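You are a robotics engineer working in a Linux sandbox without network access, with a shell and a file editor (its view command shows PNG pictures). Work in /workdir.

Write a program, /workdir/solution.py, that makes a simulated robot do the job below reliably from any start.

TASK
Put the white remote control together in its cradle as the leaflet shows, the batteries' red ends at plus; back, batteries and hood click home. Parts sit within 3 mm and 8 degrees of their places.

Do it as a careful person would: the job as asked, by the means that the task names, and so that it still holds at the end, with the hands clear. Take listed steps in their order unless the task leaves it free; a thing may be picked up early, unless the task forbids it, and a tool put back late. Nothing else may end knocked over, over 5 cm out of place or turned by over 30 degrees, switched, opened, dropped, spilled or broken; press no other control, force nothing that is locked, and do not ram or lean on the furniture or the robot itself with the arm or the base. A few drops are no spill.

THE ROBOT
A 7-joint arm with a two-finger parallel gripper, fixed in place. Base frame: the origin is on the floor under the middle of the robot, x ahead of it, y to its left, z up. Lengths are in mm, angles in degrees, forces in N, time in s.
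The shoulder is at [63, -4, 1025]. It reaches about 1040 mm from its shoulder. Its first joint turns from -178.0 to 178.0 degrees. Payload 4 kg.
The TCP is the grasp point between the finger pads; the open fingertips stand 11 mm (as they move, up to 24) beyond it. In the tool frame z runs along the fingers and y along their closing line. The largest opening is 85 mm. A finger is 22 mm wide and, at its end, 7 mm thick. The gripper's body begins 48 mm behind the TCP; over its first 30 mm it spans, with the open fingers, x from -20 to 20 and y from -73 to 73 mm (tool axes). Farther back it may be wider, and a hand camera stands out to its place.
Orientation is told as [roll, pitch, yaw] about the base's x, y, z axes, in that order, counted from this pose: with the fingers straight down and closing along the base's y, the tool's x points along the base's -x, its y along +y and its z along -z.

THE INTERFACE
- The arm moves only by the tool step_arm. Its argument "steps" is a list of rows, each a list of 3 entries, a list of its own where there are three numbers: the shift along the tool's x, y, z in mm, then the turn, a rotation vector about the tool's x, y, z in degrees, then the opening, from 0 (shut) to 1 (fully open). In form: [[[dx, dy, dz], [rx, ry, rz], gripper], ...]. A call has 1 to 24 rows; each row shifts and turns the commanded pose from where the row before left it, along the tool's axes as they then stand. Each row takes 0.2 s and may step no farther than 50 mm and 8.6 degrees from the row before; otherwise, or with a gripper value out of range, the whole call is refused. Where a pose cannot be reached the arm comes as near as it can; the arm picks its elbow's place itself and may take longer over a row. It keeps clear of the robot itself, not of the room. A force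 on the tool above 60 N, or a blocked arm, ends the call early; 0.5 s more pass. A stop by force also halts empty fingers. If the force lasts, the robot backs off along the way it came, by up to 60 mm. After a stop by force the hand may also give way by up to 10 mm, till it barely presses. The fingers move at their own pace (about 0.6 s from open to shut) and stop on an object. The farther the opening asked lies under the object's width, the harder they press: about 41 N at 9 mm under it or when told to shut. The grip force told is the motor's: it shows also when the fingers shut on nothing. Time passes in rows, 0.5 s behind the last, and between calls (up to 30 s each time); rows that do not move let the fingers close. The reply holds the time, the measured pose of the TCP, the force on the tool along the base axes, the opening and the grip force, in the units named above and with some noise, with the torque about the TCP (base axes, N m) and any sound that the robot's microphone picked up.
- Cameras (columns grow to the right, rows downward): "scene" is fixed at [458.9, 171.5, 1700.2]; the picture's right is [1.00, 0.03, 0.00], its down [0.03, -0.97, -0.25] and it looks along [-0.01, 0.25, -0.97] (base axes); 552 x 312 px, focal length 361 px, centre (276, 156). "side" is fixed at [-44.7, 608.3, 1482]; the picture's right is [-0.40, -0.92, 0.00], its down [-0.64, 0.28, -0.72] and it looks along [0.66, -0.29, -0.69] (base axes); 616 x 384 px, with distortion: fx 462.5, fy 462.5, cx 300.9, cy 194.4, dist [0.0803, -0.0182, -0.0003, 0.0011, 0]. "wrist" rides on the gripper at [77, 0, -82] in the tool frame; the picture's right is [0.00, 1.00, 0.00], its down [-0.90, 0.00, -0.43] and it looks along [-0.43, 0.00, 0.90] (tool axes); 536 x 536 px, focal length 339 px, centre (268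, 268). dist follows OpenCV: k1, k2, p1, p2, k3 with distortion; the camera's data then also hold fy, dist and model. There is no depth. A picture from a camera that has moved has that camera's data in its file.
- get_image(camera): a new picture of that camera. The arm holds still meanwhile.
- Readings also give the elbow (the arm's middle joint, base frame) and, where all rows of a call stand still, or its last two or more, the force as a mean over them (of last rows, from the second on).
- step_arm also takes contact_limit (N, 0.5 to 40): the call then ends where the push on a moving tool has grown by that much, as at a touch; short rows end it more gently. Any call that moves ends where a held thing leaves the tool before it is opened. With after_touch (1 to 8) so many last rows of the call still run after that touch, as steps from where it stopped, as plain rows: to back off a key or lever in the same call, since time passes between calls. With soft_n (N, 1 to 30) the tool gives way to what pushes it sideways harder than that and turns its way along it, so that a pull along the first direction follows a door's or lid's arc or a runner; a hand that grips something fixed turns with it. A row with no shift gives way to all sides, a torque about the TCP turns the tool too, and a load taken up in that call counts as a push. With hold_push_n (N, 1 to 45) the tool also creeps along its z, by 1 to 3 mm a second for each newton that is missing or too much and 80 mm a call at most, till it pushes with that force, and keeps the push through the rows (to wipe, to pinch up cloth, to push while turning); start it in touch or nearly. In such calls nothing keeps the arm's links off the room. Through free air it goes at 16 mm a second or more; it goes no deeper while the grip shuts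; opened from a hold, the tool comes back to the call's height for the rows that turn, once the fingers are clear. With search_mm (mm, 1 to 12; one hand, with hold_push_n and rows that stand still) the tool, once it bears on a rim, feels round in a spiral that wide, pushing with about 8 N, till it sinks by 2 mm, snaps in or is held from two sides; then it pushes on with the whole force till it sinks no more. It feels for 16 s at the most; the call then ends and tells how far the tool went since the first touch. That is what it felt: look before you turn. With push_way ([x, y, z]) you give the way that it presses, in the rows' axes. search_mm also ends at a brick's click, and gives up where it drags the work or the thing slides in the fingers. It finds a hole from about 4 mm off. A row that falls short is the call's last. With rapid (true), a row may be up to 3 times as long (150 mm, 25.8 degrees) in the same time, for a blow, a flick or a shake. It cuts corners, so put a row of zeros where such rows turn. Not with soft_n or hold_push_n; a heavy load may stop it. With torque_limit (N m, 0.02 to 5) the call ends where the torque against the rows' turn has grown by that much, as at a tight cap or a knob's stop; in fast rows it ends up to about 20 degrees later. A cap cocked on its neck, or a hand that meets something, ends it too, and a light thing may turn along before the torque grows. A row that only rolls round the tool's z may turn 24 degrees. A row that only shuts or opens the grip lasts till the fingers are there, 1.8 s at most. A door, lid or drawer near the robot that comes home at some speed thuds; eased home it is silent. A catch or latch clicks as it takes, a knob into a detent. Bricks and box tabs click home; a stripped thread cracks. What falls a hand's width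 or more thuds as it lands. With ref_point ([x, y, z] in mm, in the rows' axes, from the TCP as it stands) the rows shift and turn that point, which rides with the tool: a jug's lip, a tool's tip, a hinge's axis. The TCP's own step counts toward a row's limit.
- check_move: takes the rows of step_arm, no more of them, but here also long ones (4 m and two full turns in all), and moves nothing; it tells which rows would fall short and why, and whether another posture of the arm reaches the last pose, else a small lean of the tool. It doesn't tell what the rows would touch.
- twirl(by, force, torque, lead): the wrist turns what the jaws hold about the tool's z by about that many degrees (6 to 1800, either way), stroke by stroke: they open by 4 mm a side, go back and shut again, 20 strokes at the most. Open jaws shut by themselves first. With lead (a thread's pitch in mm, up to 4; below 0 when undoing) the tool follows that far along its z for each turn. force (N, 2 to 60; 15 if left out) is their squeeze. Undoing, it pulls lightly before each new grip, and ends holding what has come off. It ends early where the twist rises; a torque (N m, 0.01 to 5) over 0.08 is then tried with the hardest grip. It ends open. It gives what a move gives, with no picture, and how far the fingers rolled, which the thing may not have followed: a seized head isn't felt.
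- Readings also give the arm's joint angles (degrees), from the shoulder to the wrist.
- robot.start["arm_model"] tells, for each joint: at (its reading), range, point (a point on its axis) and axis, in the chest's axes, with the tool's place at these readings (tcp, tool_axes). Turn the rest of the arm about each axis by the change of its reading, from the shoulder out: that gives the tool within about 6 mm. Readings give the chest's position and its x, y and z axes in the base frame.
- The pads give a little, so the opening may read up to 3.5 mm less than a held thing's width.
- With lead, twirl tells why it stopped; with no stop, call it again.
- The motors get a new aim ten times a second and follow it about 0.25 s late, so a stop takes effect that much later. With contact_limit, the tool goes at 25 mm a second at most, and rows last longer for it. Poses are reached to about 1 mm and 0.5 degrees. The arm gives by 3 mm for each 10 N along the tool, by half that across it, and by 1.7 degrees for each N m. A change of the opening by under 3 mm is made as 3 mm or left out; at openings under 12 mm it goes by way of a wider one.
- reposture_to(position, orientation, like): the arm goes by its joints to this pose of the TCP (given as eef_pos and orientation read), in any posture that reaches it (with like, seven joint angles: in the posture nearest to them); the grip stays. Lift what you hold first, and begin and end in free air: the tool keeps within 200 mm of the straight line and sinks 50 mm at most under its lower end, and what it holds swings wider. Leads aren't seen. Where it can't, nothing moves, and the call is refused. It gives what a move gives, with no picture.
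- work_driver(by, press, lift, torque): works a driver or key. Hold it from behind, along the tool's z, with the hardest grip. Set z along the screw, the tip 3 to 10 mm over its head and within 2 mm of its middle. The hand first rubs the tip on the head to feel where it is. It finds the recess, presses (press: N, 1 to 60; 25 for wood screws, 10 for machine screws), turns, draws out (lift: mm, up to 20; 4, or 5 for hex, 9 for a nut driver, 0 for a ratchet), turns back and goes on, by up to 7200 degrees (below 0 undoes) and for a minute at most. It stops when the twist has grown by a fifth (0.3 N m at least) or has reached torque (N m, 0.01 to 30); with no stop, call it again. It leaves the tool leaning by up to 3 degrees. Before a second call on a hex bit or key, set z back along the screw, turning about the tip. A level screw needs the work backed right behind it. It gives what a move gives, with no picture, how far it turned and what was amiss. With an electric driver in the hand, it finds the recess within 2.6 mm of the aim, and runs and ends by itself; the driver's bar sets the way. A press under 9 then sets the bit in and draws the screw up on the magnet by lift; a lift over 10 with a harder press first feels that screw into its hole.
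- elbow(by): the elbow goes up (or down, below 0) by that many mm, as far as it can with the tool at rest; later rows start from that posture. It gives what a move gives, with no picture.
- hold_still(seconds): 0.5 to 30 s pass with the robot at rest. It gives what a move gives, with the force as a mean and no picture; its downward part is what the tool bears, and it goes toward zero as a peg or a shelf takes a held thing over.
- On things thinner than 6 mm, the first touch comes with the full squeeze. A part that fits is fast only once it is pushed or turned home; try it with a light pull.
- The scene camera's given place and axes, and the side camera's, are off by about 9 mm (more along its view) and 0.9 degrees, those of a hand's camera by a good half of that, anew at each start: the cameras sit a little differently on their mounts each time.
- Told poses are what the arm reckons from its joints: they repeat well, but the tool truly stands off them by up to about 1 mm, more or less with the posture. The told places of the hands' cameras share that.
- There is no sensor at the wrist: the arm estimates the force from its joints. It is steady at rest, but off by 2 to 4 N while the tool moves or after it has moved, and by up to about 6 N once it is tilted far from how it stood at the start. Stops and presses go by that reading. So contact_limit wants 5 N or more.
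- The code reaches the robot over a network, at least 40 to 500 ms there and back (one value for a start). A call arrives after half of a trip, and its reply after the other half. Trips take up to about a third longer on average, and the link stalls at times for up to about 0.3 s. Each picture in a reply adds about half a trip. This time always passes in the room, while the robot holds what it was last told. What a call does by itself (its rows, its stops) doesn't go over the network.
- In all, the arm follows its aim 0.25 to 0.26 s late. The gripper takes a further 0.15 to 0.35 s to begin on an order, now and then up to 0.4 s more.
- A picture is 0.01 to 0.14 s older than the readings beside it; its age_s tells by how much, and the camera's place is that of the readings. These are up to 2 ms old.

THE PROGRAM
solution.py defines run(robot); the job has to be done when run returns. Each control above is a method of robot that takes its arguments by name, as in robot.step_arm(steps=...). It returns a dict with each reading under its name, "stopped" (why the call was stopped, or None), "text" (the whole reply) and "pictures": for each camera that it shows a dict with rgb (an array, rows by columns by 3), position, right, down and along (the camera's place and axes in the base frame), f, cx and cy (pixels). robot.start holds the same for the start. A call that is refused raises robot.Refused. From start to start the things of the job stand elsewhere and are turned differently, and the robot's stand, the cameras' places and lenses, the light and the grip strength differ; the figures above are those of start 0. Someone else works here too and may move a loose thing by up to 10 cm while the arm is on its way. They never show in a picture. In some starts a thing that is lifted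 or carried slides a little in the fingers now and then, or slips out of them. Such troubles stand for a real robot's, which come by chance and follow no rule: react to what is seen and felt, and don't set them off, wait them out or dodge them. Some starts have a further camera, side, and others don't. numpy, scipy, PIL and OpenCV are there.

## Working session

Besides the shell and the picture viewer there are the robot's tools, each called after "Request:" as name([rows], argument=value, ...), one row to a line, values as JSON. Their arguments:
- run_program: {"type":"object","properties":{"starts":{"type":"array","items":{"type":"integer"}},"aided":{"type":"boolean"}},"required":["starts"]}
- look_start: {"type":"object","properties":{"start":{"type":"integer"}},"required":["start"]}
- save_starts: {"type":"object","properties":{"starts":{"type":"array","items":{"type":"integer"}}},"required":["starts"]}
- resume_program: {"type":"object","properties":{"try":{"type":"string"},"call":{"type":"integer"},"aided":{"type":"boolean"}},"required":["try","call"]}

Start 0 reads:
time: 0.0
eef_pos: [367.6, 277.3, 1095.7]
orientation: [0.0, 0.0, 0.0]
force: [0.0, 0.0, 0.0]
torque: [0.0, 0.0, 0.0]
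finger_gap: 85.3
grip_force: 0.1
joint angles: [34.8, 14.3, -9.4, 81.0, 2.3, 84.9, 135.9]
elbow: [148.0, 53.9, 1432.9]
chest position: [0.0, 0.0, 1024.7]
chest axes: [[1.0, 0.0002, 0.0], [-0.0002, 1.0, 0.0], [0.0, 0.0, 1.0]]
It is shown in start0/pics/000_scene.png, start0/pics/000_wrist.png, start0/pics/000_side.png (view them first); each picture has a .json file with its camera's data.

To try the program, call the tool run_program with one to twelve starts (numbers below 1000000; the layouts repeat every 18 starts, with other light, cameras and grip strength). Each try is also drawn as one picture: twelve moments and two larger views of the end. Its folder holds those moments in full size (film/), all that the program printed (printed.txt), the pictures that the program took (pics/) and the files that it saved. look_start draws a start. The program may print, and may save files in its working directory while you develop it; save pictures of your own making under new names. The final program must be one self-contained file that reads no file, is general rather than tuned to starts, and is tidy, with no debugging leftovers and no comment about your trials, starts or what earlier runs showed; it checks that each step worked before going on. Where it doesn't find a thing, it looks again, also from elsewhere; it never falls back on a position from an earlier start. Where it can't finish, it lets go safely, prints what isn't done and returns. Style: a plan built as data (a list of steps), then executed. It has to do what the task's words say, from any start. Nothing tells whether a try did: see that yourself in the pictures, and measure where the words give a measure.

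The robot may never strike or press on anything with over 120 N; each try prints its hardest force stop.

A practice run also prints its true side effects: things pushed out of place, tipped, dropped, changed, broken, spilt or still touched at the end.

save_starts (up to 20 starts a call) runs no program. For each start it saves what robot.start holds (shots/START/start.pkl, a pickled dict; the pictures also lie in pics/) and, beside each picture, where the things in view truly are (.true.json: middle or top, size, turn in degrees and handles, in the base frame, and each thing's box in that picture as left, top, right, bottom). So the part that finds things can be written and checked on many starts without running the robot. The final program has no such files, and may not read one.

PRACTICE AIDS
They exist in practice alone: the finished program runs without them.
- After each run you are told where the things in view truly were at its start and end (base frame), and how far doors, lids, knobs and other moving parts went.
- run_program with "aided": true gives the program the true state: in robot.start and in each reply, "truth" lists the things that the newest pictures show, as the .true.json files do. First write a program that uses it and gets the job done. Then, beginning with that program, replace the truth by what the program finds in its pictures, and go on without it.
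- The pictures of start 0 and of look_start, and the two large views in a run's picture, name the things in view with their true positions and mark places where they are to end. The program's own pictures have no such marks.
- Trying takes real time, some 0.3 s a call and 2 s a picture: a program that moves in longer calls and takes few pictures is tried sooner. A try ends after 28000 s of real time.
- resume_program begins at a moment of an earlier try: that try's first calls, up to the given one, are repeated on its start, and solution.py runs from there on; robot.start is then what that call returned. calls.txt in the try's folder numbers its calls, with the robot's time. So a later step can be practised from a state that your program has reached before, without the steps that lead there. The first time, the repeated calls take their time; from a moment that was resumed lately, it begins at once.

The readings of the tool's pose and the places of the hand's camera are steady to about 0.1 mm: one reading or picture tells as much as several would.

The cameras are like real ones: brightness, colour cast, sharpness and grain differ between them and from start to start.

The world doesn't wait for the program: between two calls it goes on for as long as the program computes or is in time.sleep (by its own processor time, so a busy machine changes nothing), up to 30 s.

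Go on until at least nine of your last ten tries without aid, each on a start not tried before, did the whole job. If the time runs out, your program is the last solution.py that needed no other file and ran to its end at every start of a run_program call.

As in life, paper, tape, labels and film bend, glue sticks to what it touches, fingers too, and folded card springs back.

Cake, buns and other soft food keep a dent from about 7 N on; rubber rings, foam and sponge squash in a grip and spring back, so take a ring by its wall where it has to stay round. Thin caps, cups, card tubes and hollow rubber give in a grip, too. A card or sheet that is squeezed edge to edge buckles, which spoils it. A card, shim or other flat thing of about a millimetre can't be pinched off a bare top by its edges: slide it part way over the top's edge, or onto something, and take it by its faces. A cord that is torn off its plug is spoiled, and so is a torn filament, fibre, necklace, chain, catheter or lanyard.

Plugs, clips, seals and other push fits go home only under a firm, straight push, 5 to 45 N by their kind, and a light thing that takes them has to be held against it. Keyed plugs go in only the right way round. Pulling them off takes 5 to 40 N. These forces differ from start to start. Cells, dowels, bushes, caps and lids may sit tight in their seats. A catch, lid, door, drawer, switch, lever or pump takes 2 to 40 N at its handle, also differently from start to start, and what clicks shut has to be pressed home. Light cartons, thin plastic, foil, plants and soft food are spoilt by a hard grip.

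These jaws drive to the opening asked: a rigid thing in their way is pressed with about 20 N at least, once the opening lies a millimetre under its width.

```bash
cd /workdir && ls -laR . | head -50 && cat start0/pics/*.json; nproc; free -g; python3 -V
```

```text
.:
total 16
drwxr-xr-x  4 agent agent 4096 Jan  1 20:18 .
drwxr-xr-x 22 root  root  4096 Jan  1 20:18 ..
drwxr-xr-x  2 agent agent 4096 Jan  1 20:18 pics
drwxr-xr-x  3 agent agent 4096 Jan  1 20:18 start0

./pics:
total 8
drwxr-xr-x 2 agent agent 4096 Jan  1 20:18 .
drwxr-xr-x 4 agent agent 4096 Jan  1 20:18 ..

./start0:
total 12
drwxr-xr-x 3 agent agent 4096 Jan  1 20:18 .
drwxr-xr-x 4 agent agent 4096 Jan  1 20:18 ..
drwxr-xr-x 2 agent agent 4096 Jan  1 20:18 pics

./start0/pics:
total 1068
drwxr-xr-x 2 agent agent   4096 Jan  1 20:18 .
drwxr-xr-x 3 agent agent   4096 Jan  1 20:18 ..
-rw-r--r-- 1 agent agent    195 Jan  1  1970 000_scene.json
-rw-r--r-- 1 agent agent 313877 Jan  1  1970 000_scene.png
-rw-r--r-- 1 agent agent    274 Jan  1  1970 000_side.json
-rw-r--r-- 1 agent agent 341063 Jan  1  1970 000_side.png
-rw-r--r-- 1 agent agent    191 Jan  1  1970 000_wrist.json
-rw-r--r-- 1 agent agent 411381 Jan  1  1970 000_wrist.png
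{"position": [458.9, 171.5, 1700.2], "right": [0.9995, 0.0306, 0.0], "down": [0.0296, -0.9678, -0.2501], "along": [-0.0076, 0.2499, -0.9682], "f": 361.4, "cx": 276.0, "cy": 156.0, "age_s": 0.046}{"position": [-44.7, 608.3, 1482.0], "right": [-0.3986, -0.9171, 0.0], "down": [-0.6372, 0.277, -0.7192], "along": [0.6596, -0.2867, -0.6948], "f": 462.5, "cx": 300.9, "cy": 194.4, "fy": 462.5, "dist": [0.0803, -0.0182, -0.0003, 0.0011, 0], "model": "radial", "age_s": 0.03}{"position": [290.7, 277.7, 1176.1], "right": [-0.0007, 1.0, -0.0003], "down": [0.9024, 0.0007, 0.4309], "along": [0.4309, -0.0, -0.9024], "f": 339.2, "cx": 268.0, "cy": 268.0, "age_s": 0.05}2
               total        used        free      shared  buff/cache   available
Mem:               3           0           3           0           0           3
Swap:              0           0           0
Python 3.13.15
```

View /workdir/start0/pics/000_scene.png

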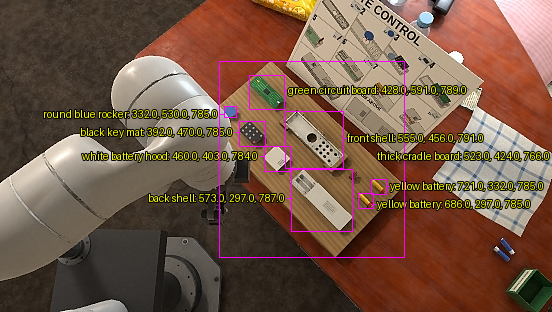

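View /workdir/start0/pics/000_wrist.png

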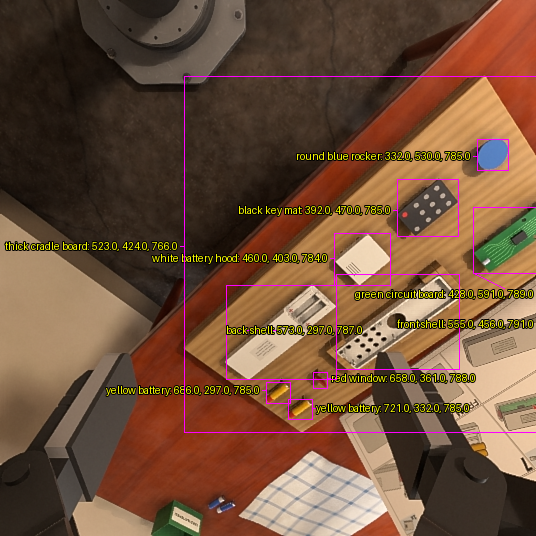

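View /workdir/start0/pics/000_side.png

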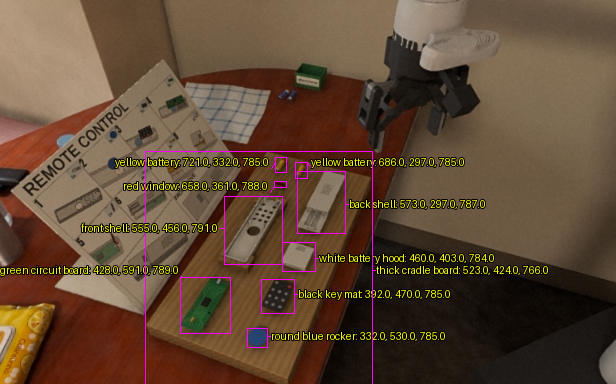

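Request:
save_starts(starts=[0,1,2,3,4,5,6,7,8,9,10,11,12,13,14,15,16,17])

```text
shots/0: start.pkl, pics/000_scene.true.json, pics/000_wrist.true.json, pics/000_side.true.json
shots/1: start.pkl, pics/000_scene.true.json, pics/000_wrist.true.json, pics/000_side.true.json
shots/2: start.pkl, pics/000_scene.true.json, pics/000_wrist.true.json, pics/000_side.true.json
shots/3: start.pkl, pics/000_scene.true.json, pics/000_wrist.true.json, pics/000_side.true.json
shots/4: start.pkl, pics/000_scene.true.json, pics/000_wrist.true.json, pics/000_side.true.json
shots/5: start.pkl, pics/000_scene.true.json, pics/000_wrist.true.json, pics/000_side.true.json
shots/6: start.pkl, pics/000_scene.true.json, pics/000_wrist.true.json, pics/000_side.true.json
shots/7: start.pkl, pics/000_scene.true.json, pics/000_wrist.true.json, pics/000_side.true.json
shots/8: start.pkl, pics/000_scene.true.json, pics/000_wrist.true.json, pics/000_side.true.json
shots/9: start.pkl, pics/000_scene.true.json, pics/000_wrist.true.json, pics/000_side.true.json
shots/10: start.pkl, pics/000_scene.true.json, pics/000_wrist.true.json, pics/000_side.true.json
shots/11: start.pkl, pics/000_scene.true.json, pics/000_wrist.true.json, pics/000_side.true.json
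shots/12: start.pkl, pics/000_scene.true.json, pics/000_wrist.true.json, pics/000_side.true.json
shots/13: start.pkl, pics/000_scene.true.json, pics/000_wrist.true.json, pics/000_side.true.json
shots/14: start.pkl, pics/000_scene.true.json, pics/000_wrist.true.json, pics/000_side.true.json
shots/15: start.pkl, pics/000_scene.true.json, pics/000_wrist.true.json, pics/000_side.true.json
shots/16: start.pkl, pics/000_scene.true.json, pics/000_wrist.true.json, pics/000_side.true.json
shots/17: start.pkl, pics/000_scene.true.json, pics/000_wrist.true.json, pics/000_side.true.json
```

Request:
look_start(start=1)

```text
time: 0.0
eef_pos: [417.0, 193.9, 1073.7]
orientation: [0.0, 0.0, 0.1]
force: [0.0, 0.0, 0.0]
torque: [0.0, 0.0, 0.0]
finger_gap: 85.1
grip_force: 0.2
joint angles: [3.3, 16.1, -33.7, 85.3, 8.9, 81.3, 142.8]
elbow: [174.0, 0.1, 1429.9]
chest position: [0.1, -0.1, 1024.8]
chest axes: [[1.0, 0.0002, 0.0], [-0.0002, 1.0, 0.0], [0.0, 0.0, 1.0]]
pictures: runs/002_start1/pics/000_scene.png, runs/002_start1/pics/000_wrist.png, runs/002_start1/pics/000_side.png
```

```bash
cd /workdir && ls -R shots/0 runs; cat shots/0/pics/000_scene.true.json; echo; python3 -c "
import pickle
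s=pickle.load(open('shots/0/start.pkl','rb'))
for k,v in s.items():
    if k=='pictures':
        for c,p in v.items(): print(c,{a:(b if a!='rgb' else b.shape) for a,b in p.items()})
    else: print(k,':',v)
"; pip list 2>/dev/null
```

```text
runs:
002_start1

runs/002_start1:
pics

runs/002_start1/pics:
000_scene.json
000_scene.png
000_side.json
000_side.png
000_wrist.json
000_wrist.png

shots/0:
pics
start.pkl

shots/0/pics:
000_scene.json
000_scene.png
000_scene.true.json
000_side.json
000_side.png
000_side.true.json
000_wrist.json
000_wrist.png
000_wrist.true.json
{"time_s": 0.0, "things": [{"name": "round blue rocker", "centre": [332.0, 530.0, 785.0], "size": [32.0, 32.0, 7.0], "yaw": -45.0, "tilt": 0, "foot_top_z": [782.0, 788.0], "box": [224, 106, 236, 117]}, {"name": "black key mat", "centre": [392.0, 470.0, 785.0], "size": [60.0, 39.0, 7.0], "yaw": -45.0, "tilt": 0, "foot_top_z": [782.0, 788.0], "box": [239, 121, 265, 146]}, {"name": "green circuit board", "centre": [428.0, 591.0, 789.0], "size": [103.0, 39.0, 6.0], "yaw": -45.0, "tilt": 0, "foot_top_z": [786.0, 792.0], "box": [249, 75, 284, 109]}, {"name": "red window", "centre": [658.0, 361.0, 788.0], "size": [3.0, 26.0, 12.0], "yaw": -45.0, "tilt": 0, "foot_top_z": [782.0, 794.0]}, {"name": "back shell", "centre": [573.0, 297.0, 787.0], "size": [172.0, 48.0, 14.0], "yaw": -45.0, "tilt": 0, "foot_top_z": [780.0, 794.0], "box": [291, 169, 352, 231]}, {"name": "yellow battery", "centre": [686.0, 297.0, 785.0], "size": [44.0, 10.0, 10.0], "yaw": -45.0, "tilt": 0, "foot_top_z": [780.0, 790.0], "box": [358, 193, 373, 208]}, {"name": "yellow battery", "centre": [721.0, 332.0, 785.0], "size": [44.0, 10.0, 10.0], "yaw": -45.0, "tilt": 0, "foot_top_z": [780.0, 790.0], "box": [371, 179, 386, 194]}, {"name": "white battery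 hood", "centre": [460.0, 403.0, 784.0], "size": [52.0, 48.0, 8.0], "yaw": -45.0, "tilt": 0, "foot_top_z": [780.0, 788.0], "box": [264, 146, 290, 171]}, {"name": "thick cradle board", "centre": [523.0, 424.0, 766.0], "size": [500.0, 260.0, 53.0], "yaw": -45.0, "tilt": 0, "foot_top_z": [740.0, 793.0], "box": [219, 61, 404, 257]}, {"name": "front shell", "centre": [555.0, 456.0, 791.0], "size": [172.0, 48.0, 10.0], "yaw": -45.0, "tilt": 0, "foot_top_z": [786.0, 796.0], "box": [285, 111, 343, 168]}]}
stopped : None
text : time: 0.0
eef_pos: [367.6, 277.3, 1095.7]
orientation: [0.0, 0.0, 0.0]
force: [0.0, 0.0, 0.0]
torque: [0.0, 0.0, 0.0]
finger_gap: 85.3
grip_force: 0.1
joint angles: [34.8, 14.3, -9.4, 81.0, 2.3, 84.9, 135.9]
elbow: [148.0, 53.9, 1432.9]
chest position: [0.0, 0.0, 1024.7]
chest axes: [[1.0, 0.0002, 0.0], [-0.0002, 1.0, 0.0], [0.0, 0.0, 1.0]]
time : 0.0
eef_pos : [367.6, 277.3, 1095.7]
orientation : [0.0, 0.0, 0.0]
force : [0.0, 0.0, 0.0]
torque : [0.0, 0.0, 0.0]
finger_gap : 85.3
grip_force : 0.1
joint angles : [34.8, 14.3, -9.4, 81.0, 2.3, 84.9, 135.9]
elbow : [148.0, 53.9, 1432.9]
chest position : [0.0, 0.0, 1024.7]
chest axes : [[1.0, 0.0002, 0.0], [-0.0002, 1.0, 0.0], [0.0, 0.0, 1.0]]
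scene {'position': array([ 458.9,  171.5, 1700.2]), 'right': array([0.9995, 0.0306, 0.    ]), 'down': array([ 0.0296, -0.9678, -0.2501]), 'along': array([-0.0076,  0.2499, -0.9682]), 'f': 361.4, 'cx': 276.0, 'cy': 156.0, 'age_s': 0.046, 'rgb': (312, 552, 3)}
wrist {'position': array([ 290.7,  277.7, 1176.1]), 'right': array([-7.e-04,  1.e+00, -3.e-04]), 'down': array([9.024e-01, 7.000e-04, 4.309e-01]), 'along': array([ 0.4309, -0.    , -0.9024]), 'f': 339.2, 'cx': 268.0, 'cy': 268.0, 'age_s': 0.05, 'rgb': (536, 536, 3)}
side {'position': array([ -44.7,  608.3, 1482. ]), 'right': array([-0.3986, -0.9171,  0.    ]), 'down': array([-0.6372,  0.277 , -0.7192]), 'along': array([ 0.6596, -0.2867, -0.6948]), 'f': 462.5, 'cx': 300.9, 'cy': 194.4, 'fy': 462.5, 'dist': array([ 0.0803, -0.0182, -0.0003,  0.0011,  0.    ]), 'model': 'radial', 'age_s': 0.03, 'rgb': (384, 616, 3)}
arm_model : {'at': [34.85, 14.32, -9.35, 80.96, 2.31, 84.93, 135.88], 'range': [[-175.0, 175.0], [-126.0, 126.0], [-175.0, 175.0], [2.0, 145.0], [-175.0, 175.0], [-117.0, 117.0], [-175.0, 175.0]], 'point': [[60.0, 0.0, -128.4], [63.1, -4.4, 0.0], [109.4, 20.1, 203.8], [147.7, 54.4, 407.9], [292.3, 203.5, 389.7], [367.9, 277.1, 380.3], [367.7, 277.2, 212.8]], 'axis': [[0.0, 0.0, 1.0], [-0.5714, 0.8207, 0.0], [-0.203, -0.1413, -0.9689], [-0.6931, 0.7198, 0.0402], [-0.715, -0.6934, 0.0888], [-0.6962, 0.7179, 0.0001], [0.0004, 0.0003, 1.0]], 'slides': [False, False, False, False, False, False, False], 'tcp': [367.7, 277.2, 70.8], 'tool_axes': [[-1.0, 0.0, 0.0004], [0.0, 1.0, -0.0003], [-0.0004, -0.0003, -1.0]]}
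```

View /workdir/runs/002_start1/pics/000_scene.png

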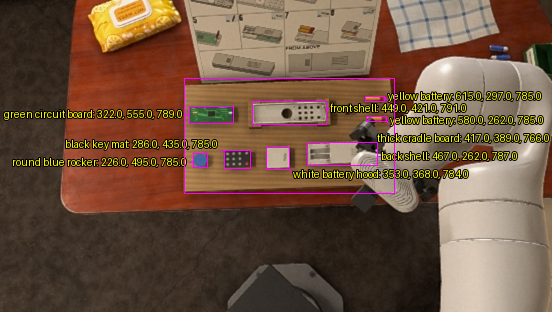

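View /workdir/runs/002_start1/pics/000_wrist.png

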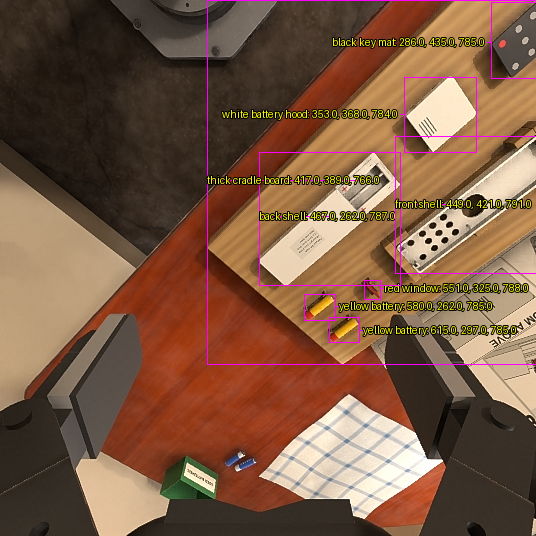

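```bash
cd /workdir && cat > /tmp/lay.py <<'E'
import json,glob,numpy as np,pickle
for s in range(18):
    th={}
    for f in glob.glob(f'shots/{s}/pics/*.true.json'):
        for t in json.load(open(f))['things']:
            th[(t['name'],tuple(t['centre']))]=t
    b=[t for t in th.values() if 'cradle' in t['name']][0]
    a=np.radians(b['yaw']);R=np.array([[np.cos(a),np.sin(a)],[-np.sin(a),np.cos(a)]])
    st=pickle.load(open(f'shots/{s}/start.pkl','rb'))
    print(s,b['centre'],b['yaw'],b['size'],b['foot_top_z'],'eef',st['eef_pos'],st['orientation'],list(st['pictures']), st['pictures']['wrist']['rgb'].shape, st['pictures']['wrist']['f'],st['pictures']['wrist'].get('dist'))
    print('    ',' | '.join(f"{t['name'].split()[-1]} {np.round(R@(np.array(t['centre'][:2])-b['centre'][:2])).astype(int).tolist()} {t['yaw']-b['yaw']:.0f}" for t in sorted(th.values(),key=lambda t:t['name']) if t is not b))
E
python3 /tmp/lay.py
python3 - <<'E'
from PIL import Image
W=Image.new('RGB',(552*3,312*6))
for s in range(18):
    im=Image.open(f'/workdir/shots/{s}/pics/000_scene.png'); print(im.size,end=' ')
    W.paste(im.resize((552,312)),((s%3)*552,(s//3)*312))
W.save('/workdir/pics/scenes.png')
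W=Image.new('RGB',(330*6,330*3))
for s in range(18):
    im=Image.open(f'/workdir/shots/{s}/pics/000_wrist.png')
    W.paste(im.resize((330,330)),((s%6)*330,(s//6)*330))
W.save('/workdir/pics/wrists.png')
E
```

```text
0 [523.0, 424.0, 766.0] -45.0 [500.0, 260.0, 53.0] [740.0, 793.0] eef [367.6, 277.3, 1095.7] [0.0, 0.0, 0.0] ['scene', 'wrist', 'side'] (536, 536, 3) 339.2 None
     shell [125, -54] 0 | mat [-125, -60] 0 | shell [0, 45] 0 | board [-185, 51] 0 | window [140, 51] 0 | rocker [-210, -60] 0 | hood [-30, -59] 0 | battery [205, 25] 0 | battery [205, 75] 0
1 [417.0, 389.0, 766.0] -45.0 [500.0, 260.0, 53.0] [740.0, 793.0] eef [417.0, 193.9, 1073.7] [0.0, 0.0, 0.1] ['scene', 'wrist', 'side'] (536, 536, 3) 339.2 None
     shell [125, -54] 0 | mat [-125, -60] 0 | shell [0, 45] 0 | board [-185, 50] 0 | window [140, 49] 0 | rocker [-210, -60] 0 | hood [-30, -60] 0 | battery [205, 25] 0 | battery [205, 75] 0
2 [417.0, 318.0, 766.0] -45.0 [500.0, 260.0, 53.0] [740.0, 793.0] eef [467.1, 277.4, 1044.6] [0.0, 0.0, -0.1] ['scene', 'wrist', 'side'] (536, 536, 3) 339.2 None
     shell [125, -54] 0 | mat [-125, -60] 0 | shell [0, 45] 0 | board [-185, 50] 0 | window [140, 51] 0 | leaflet [16, 267] -1 | rocker [-210, -60] 0 | hood [-30, -59] 0 | battery [205, 25] 0 | battery [205, 75] 0
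(552, 312) (552, 312) (552, 312) (552, 312) (552, 312) (552, 312) (552, 312) (552, 312) (552, 312) (552, 312) (552, 312) (552, 312) (552, 312) (552, 312) (552, 312) (552, 312) (552, 312) (552, 312) Traceback (most recent call last):
  File "/tmp/lay.py", line 7, in <module>
    b=[t for t in th.values() if 'cradle' in t['name']][0]
      ~~~~~~~~~~~~~~~~~~~~~~~~~~~~~~~~~~~~~~~~~~~~~~~~~^^^
IndexError: list index out of range
```

View /workdir/pics/scenes.png

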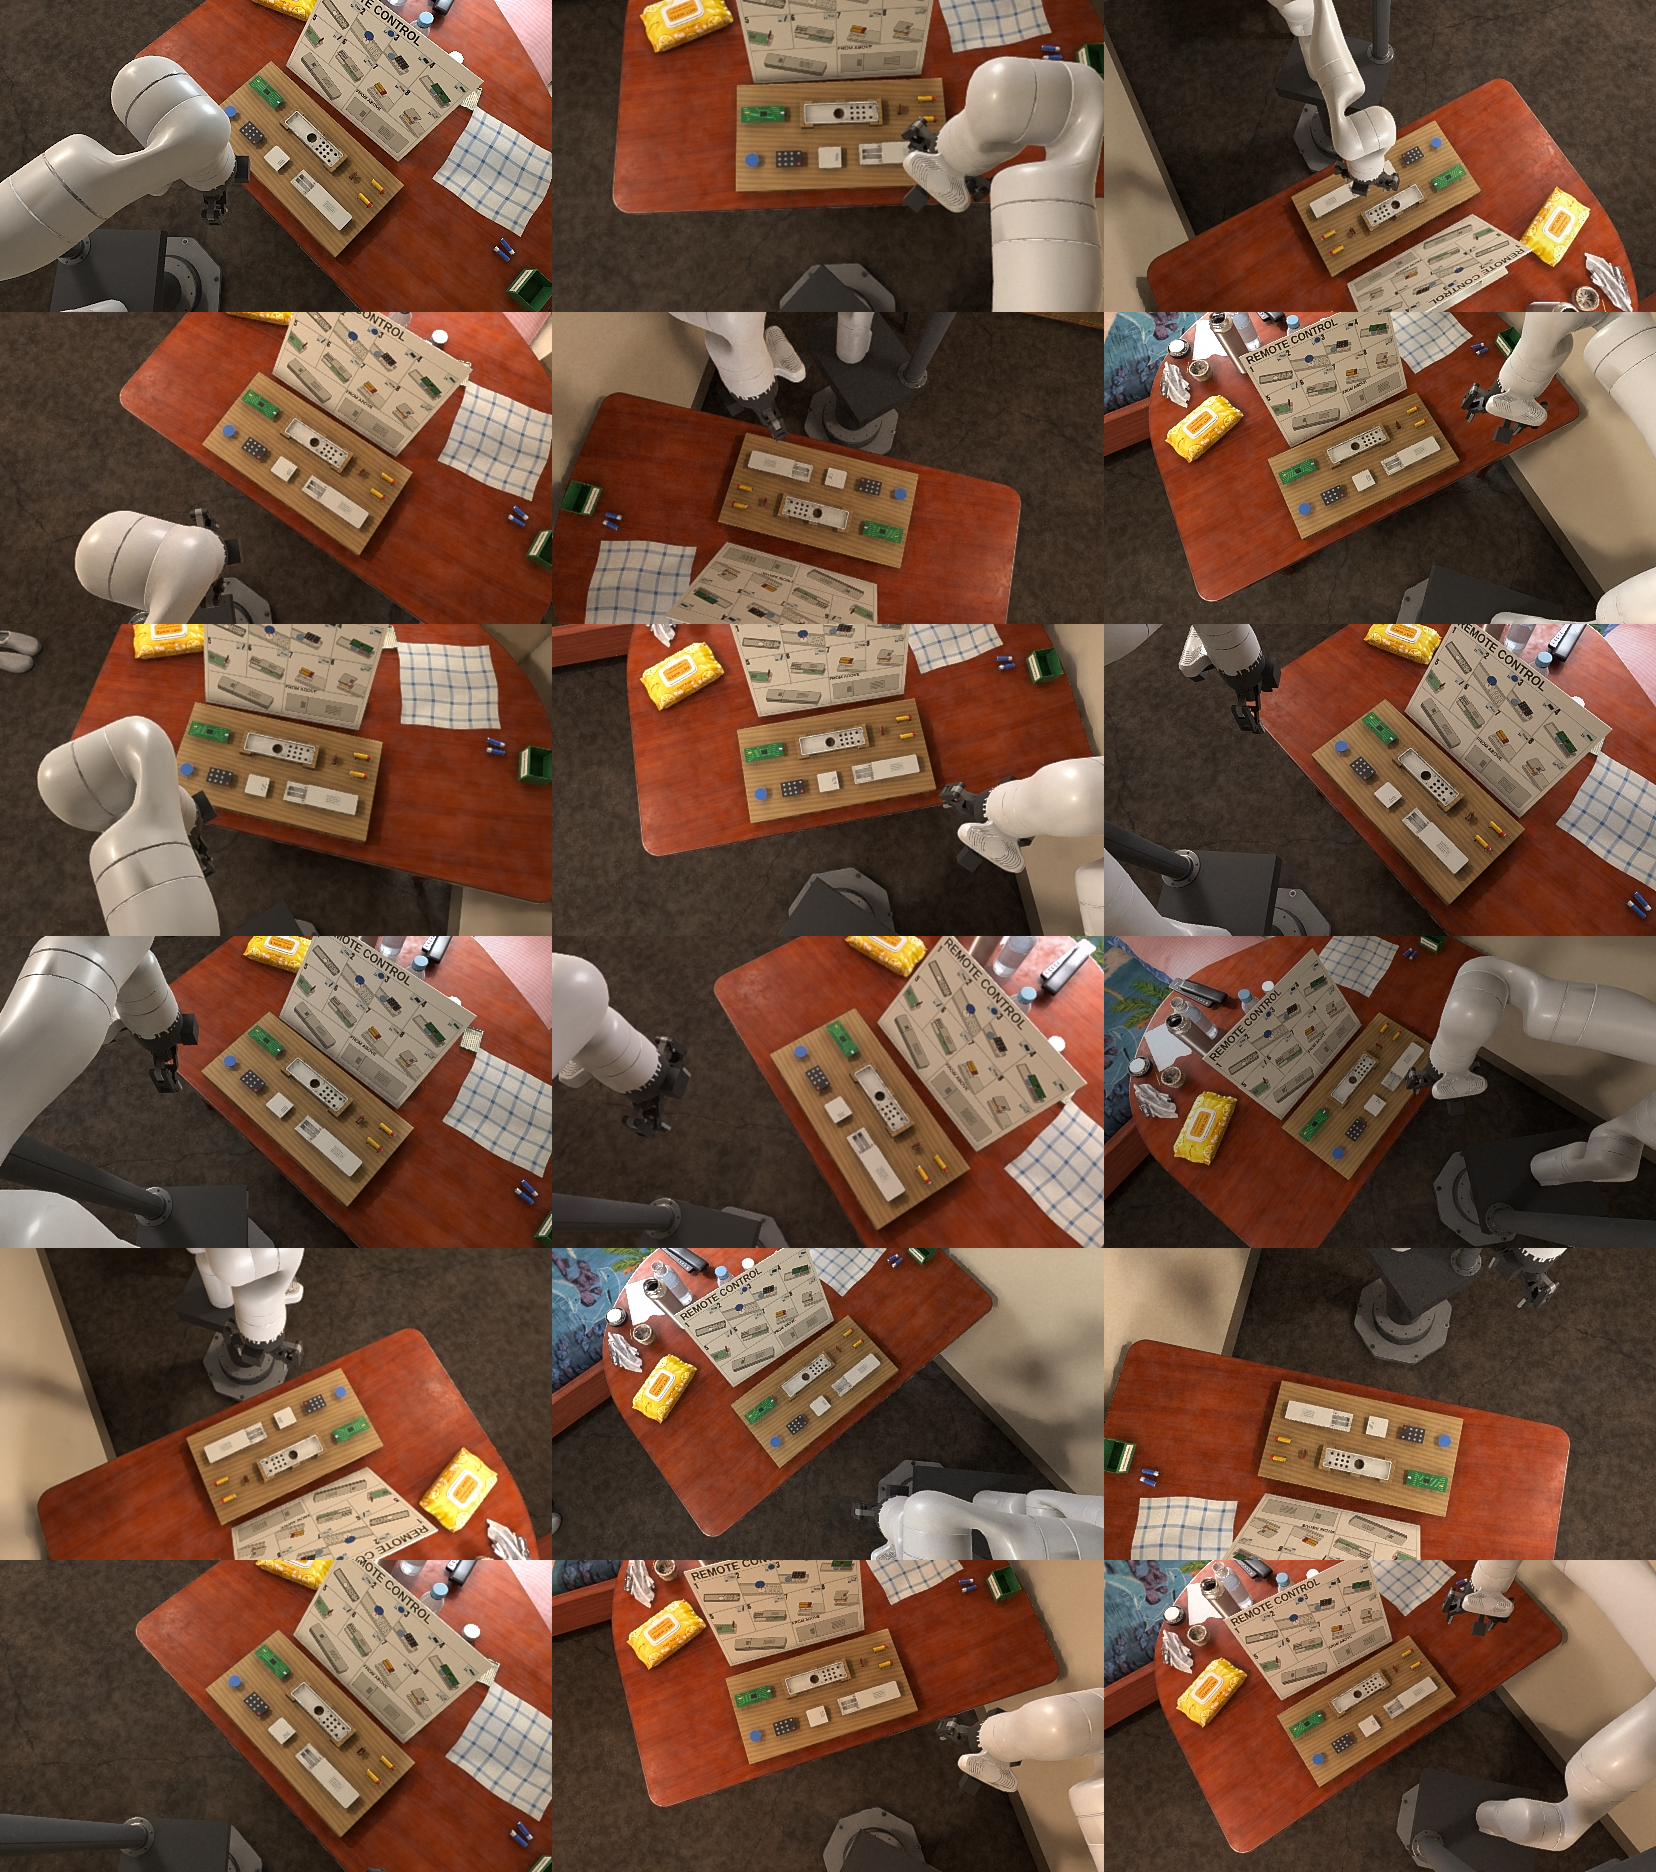

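View /workdir/pics/wrists.png

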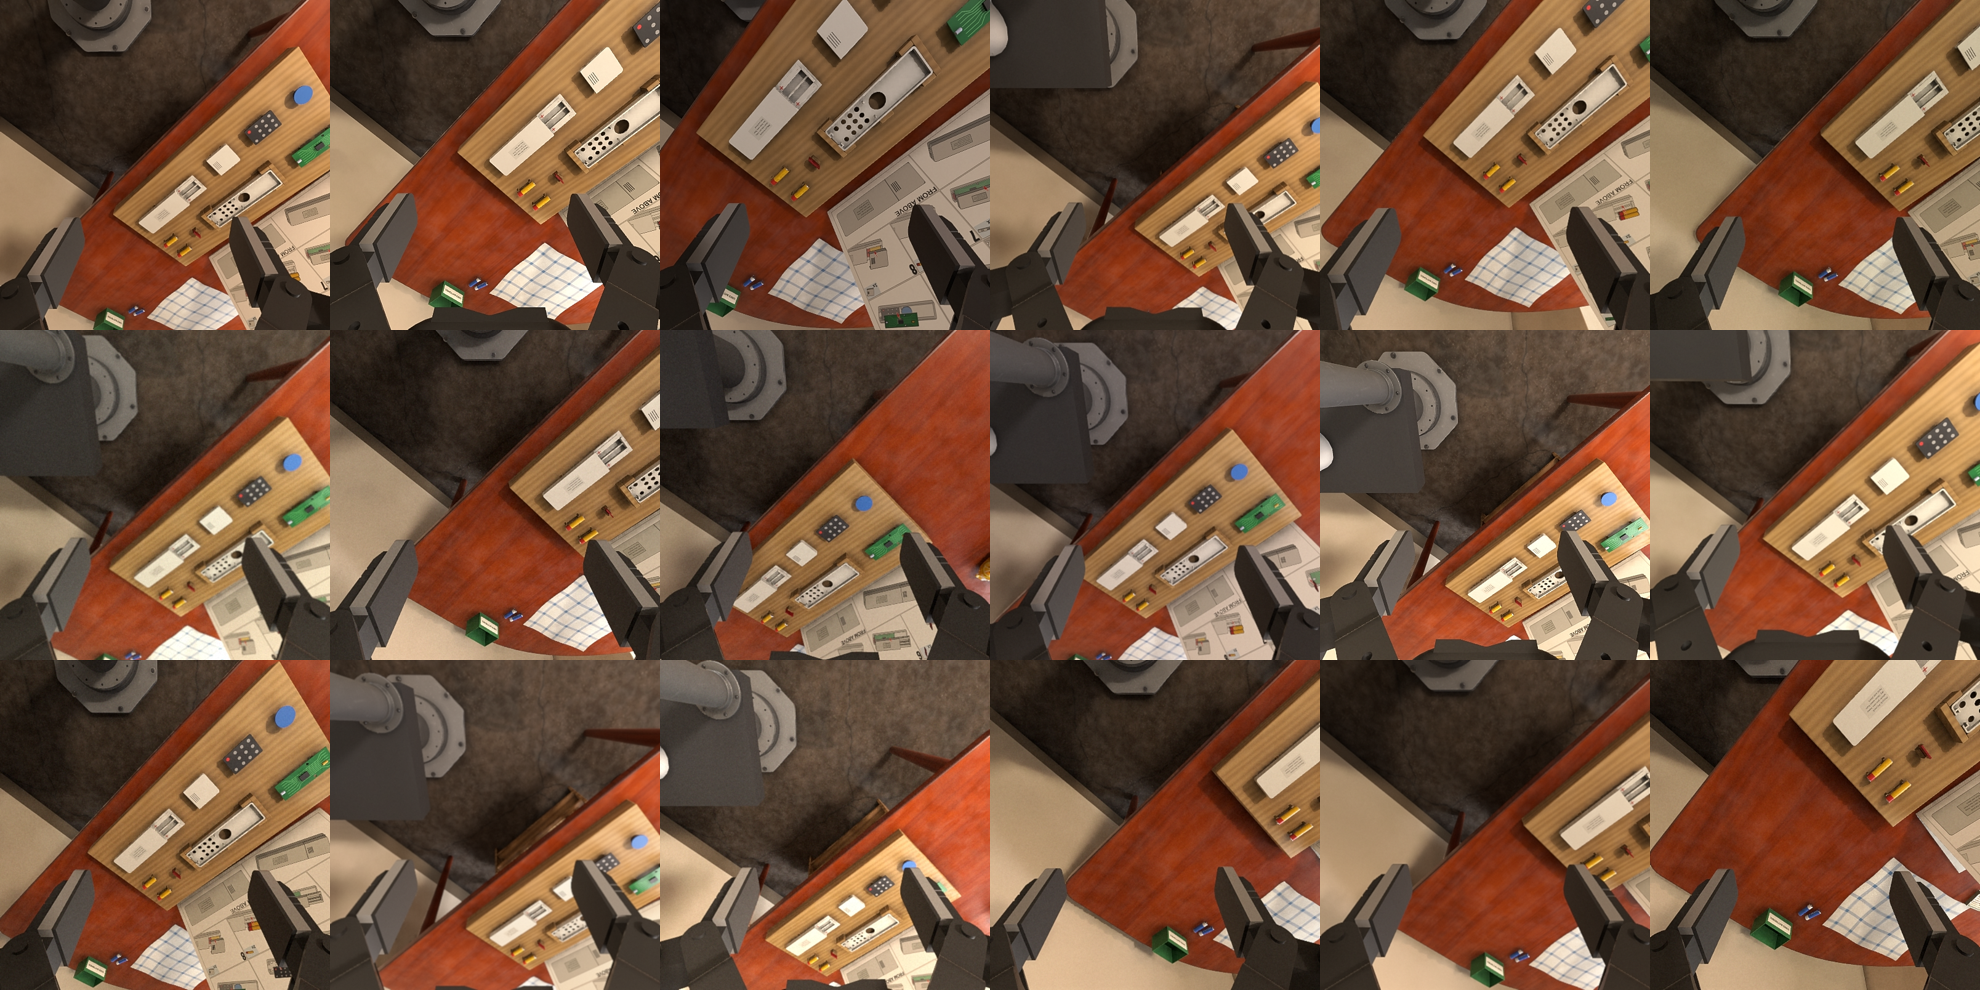

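```bash
cd /workdir && cat > /tmp/lay.py <<'E'
import json,glob,numpy as np,pickle
for s in range(18):
    th={}
    for f in glob.glob(f'shots/{s}/pics/*.true.json'):
        for t in json.load(open(f))['things']:
            th[(t['name'],tuple(t['centre']))]=t
    b=[t for t in th.values() if t['size'][0]==500][0]
    a=np.radians(b['yaw']);R=np.array([[np.cos(a),np.sin(a)],[-np.sin(a),np.cos(a)]])
    st=pickle.load(open(f'shots/{s}/start.pkl','rb'))
    w=st['pictures']['wrist']
    print(s,b['name'],b['centre'],b['yaw'],b['foot_top_z'],'eef',st['eef_pos'],st['orientation'],list(st['pictures']), w['rgb'].shape, w['f'],w.get('dist'),np.round(w['position']-st['eef_pos'],1),w['along'], 'chest',st['chest position'], 'scene',st['pictures']['scene']['f'],st['pictures']['scene'].get('dist'))
    print('    ',' | '.join(f"{t['name'].split()[-1]} {np.round(R@(np.array(t['centre'][:2])-b['centre'][:2])).astype(int).tolist()} {t['yaw']-b['yaw']:.0f}" for t in sorted(th.values(),key=lambda t:t['name']) if t is not b))
print(set(t['name'] for t in th.values()))
E
python3 /tmp/lay.py; python3 -c "import cv2,scipy,numpy;print(cv2.__version__,scipy.__version__,numpy.__version__)"; python3 -c "import matplotlib" ; cat shots/2/pics/000_*true.json | python3 -c "import sys,re; s=sys.stdin.read(); i=s.find('leaflet'); print(s[i-30:i+250])"
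```

```text
0 thick cradle board [523.0, 424.0, 766.0] -45.0 [740.0, 793.0] eef [367.6, 277.3, 1095.7] [0.0, 0.0, 0.0] ['scene', 'wrist', 'side'] (536, 536, 3) 339.2 None [-76.9   0.4  80.4] [ 0.4309 -0.     -0.9024] chest [0.0, 0.0, 1024.7] scene 361.4 None
     shell [125, -54] 0 | mat [-125, -60] 0 | shell [0, 45] 0 | board [-185, 51] 0 | window [140, 51] 0 | rocker [-210, -60] 0 | hood [-30, -59] 0 | battery [205, 25] 0 | battery [205, 75] 0
1 thick cradle board [417.0, 389.0, 766.0] -45.0 [740.0, 793.0] eef [417.0, 193.9, 1073.7] [0.0, 0.0, 0.1] ['scene', 'wrist', 'side'] (536, 536, 3) 339.2 None [-77.6   0.5  80.4] [ 0.4299  0.0014 -0.9029] chest [0.1, -0.1, 1024.8] scene 405.6 None
     shell [125, -54] 0 | mat [-125, -60] 0 | shell [0, 45] 0 | board [-185, 50] 0 | window [140, 49] 0 | rocker [-210, -60] 0 | hood [-30, -60] 0 | battery [205, 25] 0 | battery [205, 75] 0
2 thick cradle board [417.0, 318.0, 766.0] -45.0 [740.0, 793.0] eef [467.1, 277.4, 1044.6] [0.0, 0.0, -0.1] ['scene', 'wrist', 'side'] (536, 536, 3) 339.2 None [-76.6   0.5  80.4] [ 0.4304 -0.     -0.9027] chest [0.2, -0.2, 1024.8] scene 428.6 None
     shell [125, -54] 0 | mat [-125, -60] 0 | shell [0, 45] 0 | board [-185, 50] 0 | window [140, 51] 0 | leaflet [16, 267] -1 | rocker [-210, -60] 0 | hood [-30, -59] 0 | battery [205, 25] 0 | battery [205, 75] 0
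4.12.0 1.16.1 2.3.5
 377, 277]}, {"name": "remote leaflet", "centre": [617.0, 496.0, 873.0], "size": [420.0, 193.0, 265.0], "yaw": -46.0, "tilt": 0, "foot_top_z": [740.0, 1005.0], "box": [243, 214, 428, 312]}]}{"time_s": 0.0, "things": [{"name": "round blue rocker", "centre": [226.0, 424.0, 785.0], Traceback (most recent call last):
  File "/tmp/lay.py", line 7, in <module>
    b=[t for t in th.values() if t['size'][0]==500][0]
      ~~~~~~~~~~~~~~~~~~~~~~~~~~~~~~~~~~~~~~~~~~~~~^^^
IndexError: list index out of range
Traceback (most recent call last):
  File "<string>", line 1, in <module>
    import matplotlib
ModuleNotFoundError: No module named 'matplotlib'
```

```bash
cd /workdir && cat shots/3/pics/000_scene.true.json; cat > /tmp/lay.py <<'E'
import json,glob,numpy as np,pickle
for s in range(18):
    th={}
    for f in glob.glob(f'shots/{s}/pics/*.true.json'):
        for t in json.load(open(f))['things']:
            th[(t['name'],tuple(t['centre']))]=t
    b=[t for t in th.values() if t['name']=='front shell']
    st=pickle.load(open(f'shots/{s}/start.pkl','rb'))
    w=st['pictures']['wrist']
    if not b: print(s,'none');continue
    b=b[0]
    a=np.radians(b['yaw']);R=np.array([[np.cos(a),np.sin(a)],[-np.sin(a),np.cos(a)]])
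    print(s,b['centre'],b['yaw'],b['foot_top_z'],'eef',st['eef_pos'],list(st['pictures'])[2:], w['rgb'].shape[:2], w['f'],w.get('dist'),np.round(w['position']-st['eef_pos'],1),w['along'][0], 'scene',st['pictures']['scene']['f'],st['pictures']['scene'].get('dist'))
    print('    ',' | '.join(f"{t['name'].split()[-1]} {np.round(R@(np.array(t['centre'][:2])-b['centre'][:2])).astype(int).tolist()} {t['yaw']-b['yaw']:.0f}" for t in sorted(th.values(),key=lambda t:t['name']) if t is not b))
E
python3 /tmp/lay.py
```

```text
{"time_s": 0.0, "things": [{"name": "round blue rocker", "centre": [226.0, 636.0, 785.0], "size": [32.0, 32.0, 7.0], "yaw": -45.0, "tilt": 0, "foot_top_z": [782.0, 788.0], "box": [223, 113, 235, 125]}, {"name": "black key mat", "centre": [286.0, 576.0, 785.0], "size": [60.0, 39.0, 7.0], "yaw": -45.0, "tilt": 0, "foot_top_z": [782.0, 788.0], "box": [241, 125, 268, 148]}, {"name": "green circuit board", "centre": [322.0, 697.0, 789.0], "size": [103.0, 39.0, 6.0], "yaw": -45.0, "tilt": 0, "foot_top_z": [786.0, 792.0], "box": [241, 77, 280, 108]}, {"name": "red window", "centre": [551.0, 467.0, 788.0], "size": [3.0, 26.0, 12.0], "yaw": -45.0, "tilt": 0, "foot_top_z": [782.0, 794.0]}, {"name": "back shell", "centre": [467.0, 403.0, 787.0], "size": [172.0, 48.0, 14.0], "yaw": -45.0, "tilt": 0, "foot_top_z": [780.0, 794.0], "box": [302, 163, 369, 217]}, {"name": "yellow battery", "centre": [580.0, 403.0, 785.0], "size": [44.0, 10.0, 10.0], "yaw": -45.0, "tilt": 0, "foot_top_z": [780.0, 790.0], "box": [370, 176, 386, 189]}, {"name": "yellow battery", "centre": [615.0, 439.0, 785.0], "size": [44.0, 10.0, 10.0], "yaw": -45.0, "tilt": 0, "foot_top_z": [780.0, 790.0], "box": [380, 160, 396, 173]}, {"name": "white battery hood", "centre": [353.0, 509.0, 784.0], "size":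 [52.0, 48.0, 8.0], "yaw": -45.0, "tilt": 0, "foot_top_z": [780.0, 788.0], "box": [271, 144, 297, 170]}]}0 [555.0, 456.0, 791.0] -45.0 [786.0, 796.0] eef [367.6, 277.3, 1095.7] ['side'] (536, 536) 339.2 None [-76.9   0.4  80.4] 0.4309 scene 361.4 None
     shell [125, -100] 0 | mat [-125, -105] 0 | board [-185, 6] 0 | window [140, 6] 0 | rocker [-210, -105] 0 | board [0, -45] 0 | hood [-30, -105] 0 | battery [205, -20] 0 | battery [205, 30] 0
1 [449.0, 421.0, 791.0] -45.0 [786.0, 796.0] eef [417.0, 193.9, 1073.7] ['side'] (536, 536) 339.2 None [-77.6   0.5  80.4] 0.4299 scene 405.6 None
     shell [125, -100] 0 | mat [-125, -105] 0 | board [-185, 5] 0 | window [140, 4] 0 | rocker [-210, -105] 0 | board [0, -45] 0 | hood [-30, -105] 0 | battery [205, -20] 0 | battery [205, 30] 0
2 [449.0, 350.0, 791.0] -45.0 [786.0, 796.0] eef [467.1, 277.4, 1044.6] ['side'] (536, 536) 339.2 None [-76.6   0.5  80.4] 0.4304 scene 428.6 None
     shell [125, -100] 0 | mat [-125, -105] 0 | board [-185, 5] 0 | window [140, 6] 0 | leaflet [16, 222] -1 | rocker [-210, -105] 0 | board [0, -45] 0 | hood [-30, -105] 0 | battery [205, -20] 0 | battery [205, 30] 0
3 none
4 [414.0, 385.0, 791.0] -45.0 [786.0, 796.0] eef [408.5, 211.6, 1113.8] ['side'] (536, 536) 339.2 None [-76.8   0.3  80.4] 0.4312 scene 352.7 None
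     shell [124, -100] 0 | mat [-126, -105] 0 | board [-186, 5] 0 | window [139, 5] 0 | rocker [-211, -105] 0 | board [-1, -45] 0 | hood [-30, -105] 0 | battery [204, -21] 0 | battery [204, 30] 0
5 [414.0, 527.0, 791.0] -45.0 [786.0, 796.0] eef [429.6, 220.1, 1083.4] ['side'] (536, 536) 339.2 None [-77.    0.6  81. ] 0.4299 scene 339.5 None
     shell [124, -100] 0 | mat [-125, -105] 0 | board [-185, 4] 0 | window [140, 4] 0 | rocker [-210, -105] 0 | board [0, -45] 0 | hood [-30, -105] 0 | battery [204, -21] 0 | battery [205, 30] 0
6 [343.0, 527.0, 791.0] -45.0 [786.0, 796.0] eef [83.6, 366.9, 1081.3] ['side'] (536, 536) 339.2 None [-76.8   0.4  80.7] 0.4284 scene 393.8 None
     shell [125, -100] 0 | mat [-125, -105] 0 | board [-185, 5] 0 | window [140, 4] 0 | rocker [-210, -105] 0 | board [0, -45] 0 | hood [-30, -105] 0 | battery [205, -20] 0 | battery [205, 30] 0
7 [484.0, 385.0, 791.0] -45.0 [786.0, 796.0] eef [440.2, 59.1, 1088.5] ['side'] (536, 536) 339.2 None [-77.1   0.5  80.6] 0.4308 scene 360.8 None
     shell [125, -100] 0 | mat [-125, -104] 0 | board [-185, 6] 0 | window [140, 6] 0 | rocker [-210, -104] 0 | board [0, -44] 0 | hood [-30, -105] 0 | battery [205, -20] 0 | battery [205, 31] 0
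8 [520.0, 421.0, 791.0] -45.0 [786.0, 796.0] eef [181.9, 422.8, 1061.2] ['side'] (536, 536) 339.2 None [-76.9   0.4  80.3] 0.4314 scene 387.9 None
     shell [124, -100] 0 | mat [-125, -105] 0 | board [-185, 4] 0 | window [140, 4] 0 | rocker [-210, -105] 0 | board [0, -45] 0 | hood [-30, -105] 0 | battery [204, -21] 0 | battery [205, 30] 0
9 [343.0, 456.0, 791.0] -45.0 [786.0, 796.0] eef [67.8, 369.9, 1092.6] ['side'] (536, 536) 339.2 None [-76.8   0.8  80.6] 0.4308 scene 377.2 None
     shell [125, -100] 0 | mat [-125, -105] 0 | board [-185, 5] 0 | window [139, 5] 0 | rocker [-210, -105] 0 | board [0, -45] 0 | hood [-30, -105] 0 | battery [205, -20] 0 | battery [205, 30] 0
10 none
11 [414.0, 527.0, 791.0] -45.0 [786.0, 796.0] eef [262.9, 335.6, 1052.1] ['side'] (536, 536) 339.2 None [-77.    0.9  80.3] 0.4333 scene 313.4 None
     shell [124, -100] 0 | mat [-125, -105] 0 | board [-185, 4] 0 | window [140, 4] 0 | rocker [-210, -105] 0 | board [0, -45] 0 | hood [-30, -105] 0 | battery [204, -21] 0 | battery [205, 30] 0
12 [484.0, 385.0, 791.0] -45.0 [786.0, 796.0] eef [350.1, 266.6, 1097.2] ['side'] (536, 536) 339.2 None [-77.    0.5  80.3] 0.4296 scene 324.1 None
     shell [125, -100] 0 | mat [-125, -104] 0 | board [-185, 6] 0 | window [140, 6] 0 | rocker [-210, -104] 0 | board [-1, -45] 0 | hood [-30, -105] 0 | battery [205, -20] 0 | battery [204, 30] 0
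13 none
14 none
15 none
16 none
17 [343.0, 456.0, 791.0] -45.0 [786.0, 796.0] eef [486.6, 197.3, 1041.8] ['side'] (536, 536) 339.2 None [-76.7   0.7  80.5] 0.4283 scene 310.9 None
     shell [125, -100] 0 | battery [540, 140] 180 | mat [-125, -105] 0 | board [-185, 5] 0 | window [139, 5] 0 | rocker [-210, -105] 0 | board [0, -45] 0 | hood [-30, -105] 0 | battery [205, -20] 0 | battery [205, 30] 0
```

```bash
mkdir -p /workdir/dev && cd /workdir && cat > dev/base.py <<'E'
import numpy as np, pickle, time
from scipy.spatial.transform import Rotation as Rot
R0=np.diag([-1.,1,-1])
def Rz(a): return Rot.from_euler('z',a,degrees=True).as_matrix()
def Ry(a): return Rot.from_euler('y',a,degrees=True).as_matrix()
def Rx(a): return Rot.from_euler('x',a,degrees=True).as_matrix()
def pose_of(r): return np.array(r['eef_pos'],float), Rot.from_euler('xyz',r['orientation'],degrees=True).as_matrix()@R0
class Dev:
    def __init__(s,robot,O=None,yaw=-45):
        s.r=robot; s.last=robot.start; s.g=min(1,robot.start['finger_gap']/85); s.n=0
        if O is None:
            t=[t for t in robot.start['truth'] if t['name']=='front shell'][0]; O=[t['centre'][0],t['centre'][1],780]
        s.O=np.array(O,float); s.B=Rz(yaw)
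    def pose(s):
        p,R=pose_of(s.last); return s.B.T@(p-s.O), s.B.T@R
    def say(s,tag):
        p,R=s.pose(); e=Rot.from_matrix(R@R0.T).as_euler('xyz',degrees=True); l=s.last
        print(f"[{tag}] t={l['time']} p={np.round(p,2)} e={np.round(e,2)} F={np.round(s.B.T@l['force'],1)} T={np.round(s.B.T@l['torque'],2)} gap={l['finger_gap']} gf={l['grip_force']} stop={l['stopped']} {[x for x in l['text'].splitlines() if not x.startswith(('time','eef','orient','force:','torque:','finger_gap','grip_force','joint','elbow','chest'))]}")
    def go(s,p=None,R=None,g=None,step=40,tail=0,tag='go',**kw):
        p0,Rc=s.pose()
        if g is not None: s.g=g
        p=p0 if p is None else np.array(p,float); R=Rc if R is None else R
        rv=Rot.from_matrix(Rc.T@R).as_rotvec()
        n=max(1,int(np.ceil(np.linalg.norm(p-p0)/step)),int(np.ceil(np.degrees(np.linalg.norm(rv))/8)))
        rows=[];dR=Rot.from_rotvec(rv/n).as_matrix()
        for i in range(n):
            rows.append([(Rc.T@(p-p0)/n).tolist(),np.degrees(rv/n).tolist(),s.g]); Rc=Rc@dR
        rows+=[[[0,0,0],[0,0,0],s.g]]*tail
        for i in range(0,len(rows),24):
            s.last=s.r.step_arm(steps=rows[i:i+24],**kw)
            if s.last['stopped']: break
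        s.say(tag); return s.last
    def rows(s,rows,tag='rows',**kw):
        s.last=s.r.step_arm(steps=rows,**kw); s.g=rows[-1][2]; s.say(tag); return s.last
    def grip(s,mm,n=1):
        s.g=mm/85; return s.rows([[[0,0,0],[0,0,0],s.g]]*n,tag='grip')
    def pic(s,name,cam='wrist'):
        r=s.r.get_image(camera=cam); s.last=r
        r=dict(r); r['O']=s.O; r['B']=s.B
        pickle.dump(r,open(f'{name}.pkl','wb')); return r
def tool(yaw,pitch=0): return Rz(yaw)@Ry(pitch)@R0
CAM=np.array([77,0,-81.])
def cam_at(target,dist,yaw,pitch=0):
    R=tool(yaw,pitch); a=R@np.array([-.43,0,.903]); return np.array(target)-a*dist-R@CAM,R
E
cat > dev/e1.py <<'E'
def run(robot):
    d=Dev(robot); d.say('start'); print(robot.start['truth'])
    d.go([0,-80,300],tool(90))
    print(d.last['text'], list(d.last['pictures']))
    d.go(*cam_at([16,200,110],330,90,-25)); d.pic('leaf_all')
    for i,(u,vz) in enumerate([(-110,(235,160)),(16,(235,160)),(140,(235,160)),(140,(175,65)),(16,(175,65)),(-110,(175,65))]):
        d.go(*cam_at([u,vz[0],vz[1]-25],175,90,-25)); d.pic(f'leaf_{i}')
    d.go([0,-40,150],tool(90))
    for nm,t in dict(cradle=[0,0,10],win=[140,5,5],bat=[205,5,5],back=[125,-100,10],bay=[70,-100,10],hood=[-30,-105,5],mat=[-125,-105,5],rock=[-210,-105,5],pcb=[-185,5,8]).items():
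        d.go(*cam_at(t,140,90,10)); d.pic('a_'+nm)
    d.go([-185,-20,100],tool(90)); d.go([-185,-20,100],tool(0))
    for nm,t in dict(pcb=[-185,5,8],rock=[-210,-105,5],mat=[-125,-105,5],hood=[-30,-105,5],bay=[70,-100,10],back=[150,-100,10],bat=[205,5,5],win=[140,5,5],cr1=[50,0,10],cr0=[-50,0,10]).items():
        d.go(*cam_at(t,140,0,0)); d.pic('b_'+nm)
E
cat dev/base.py dev/e1.py > solution.py
```

```text
(no output)
```

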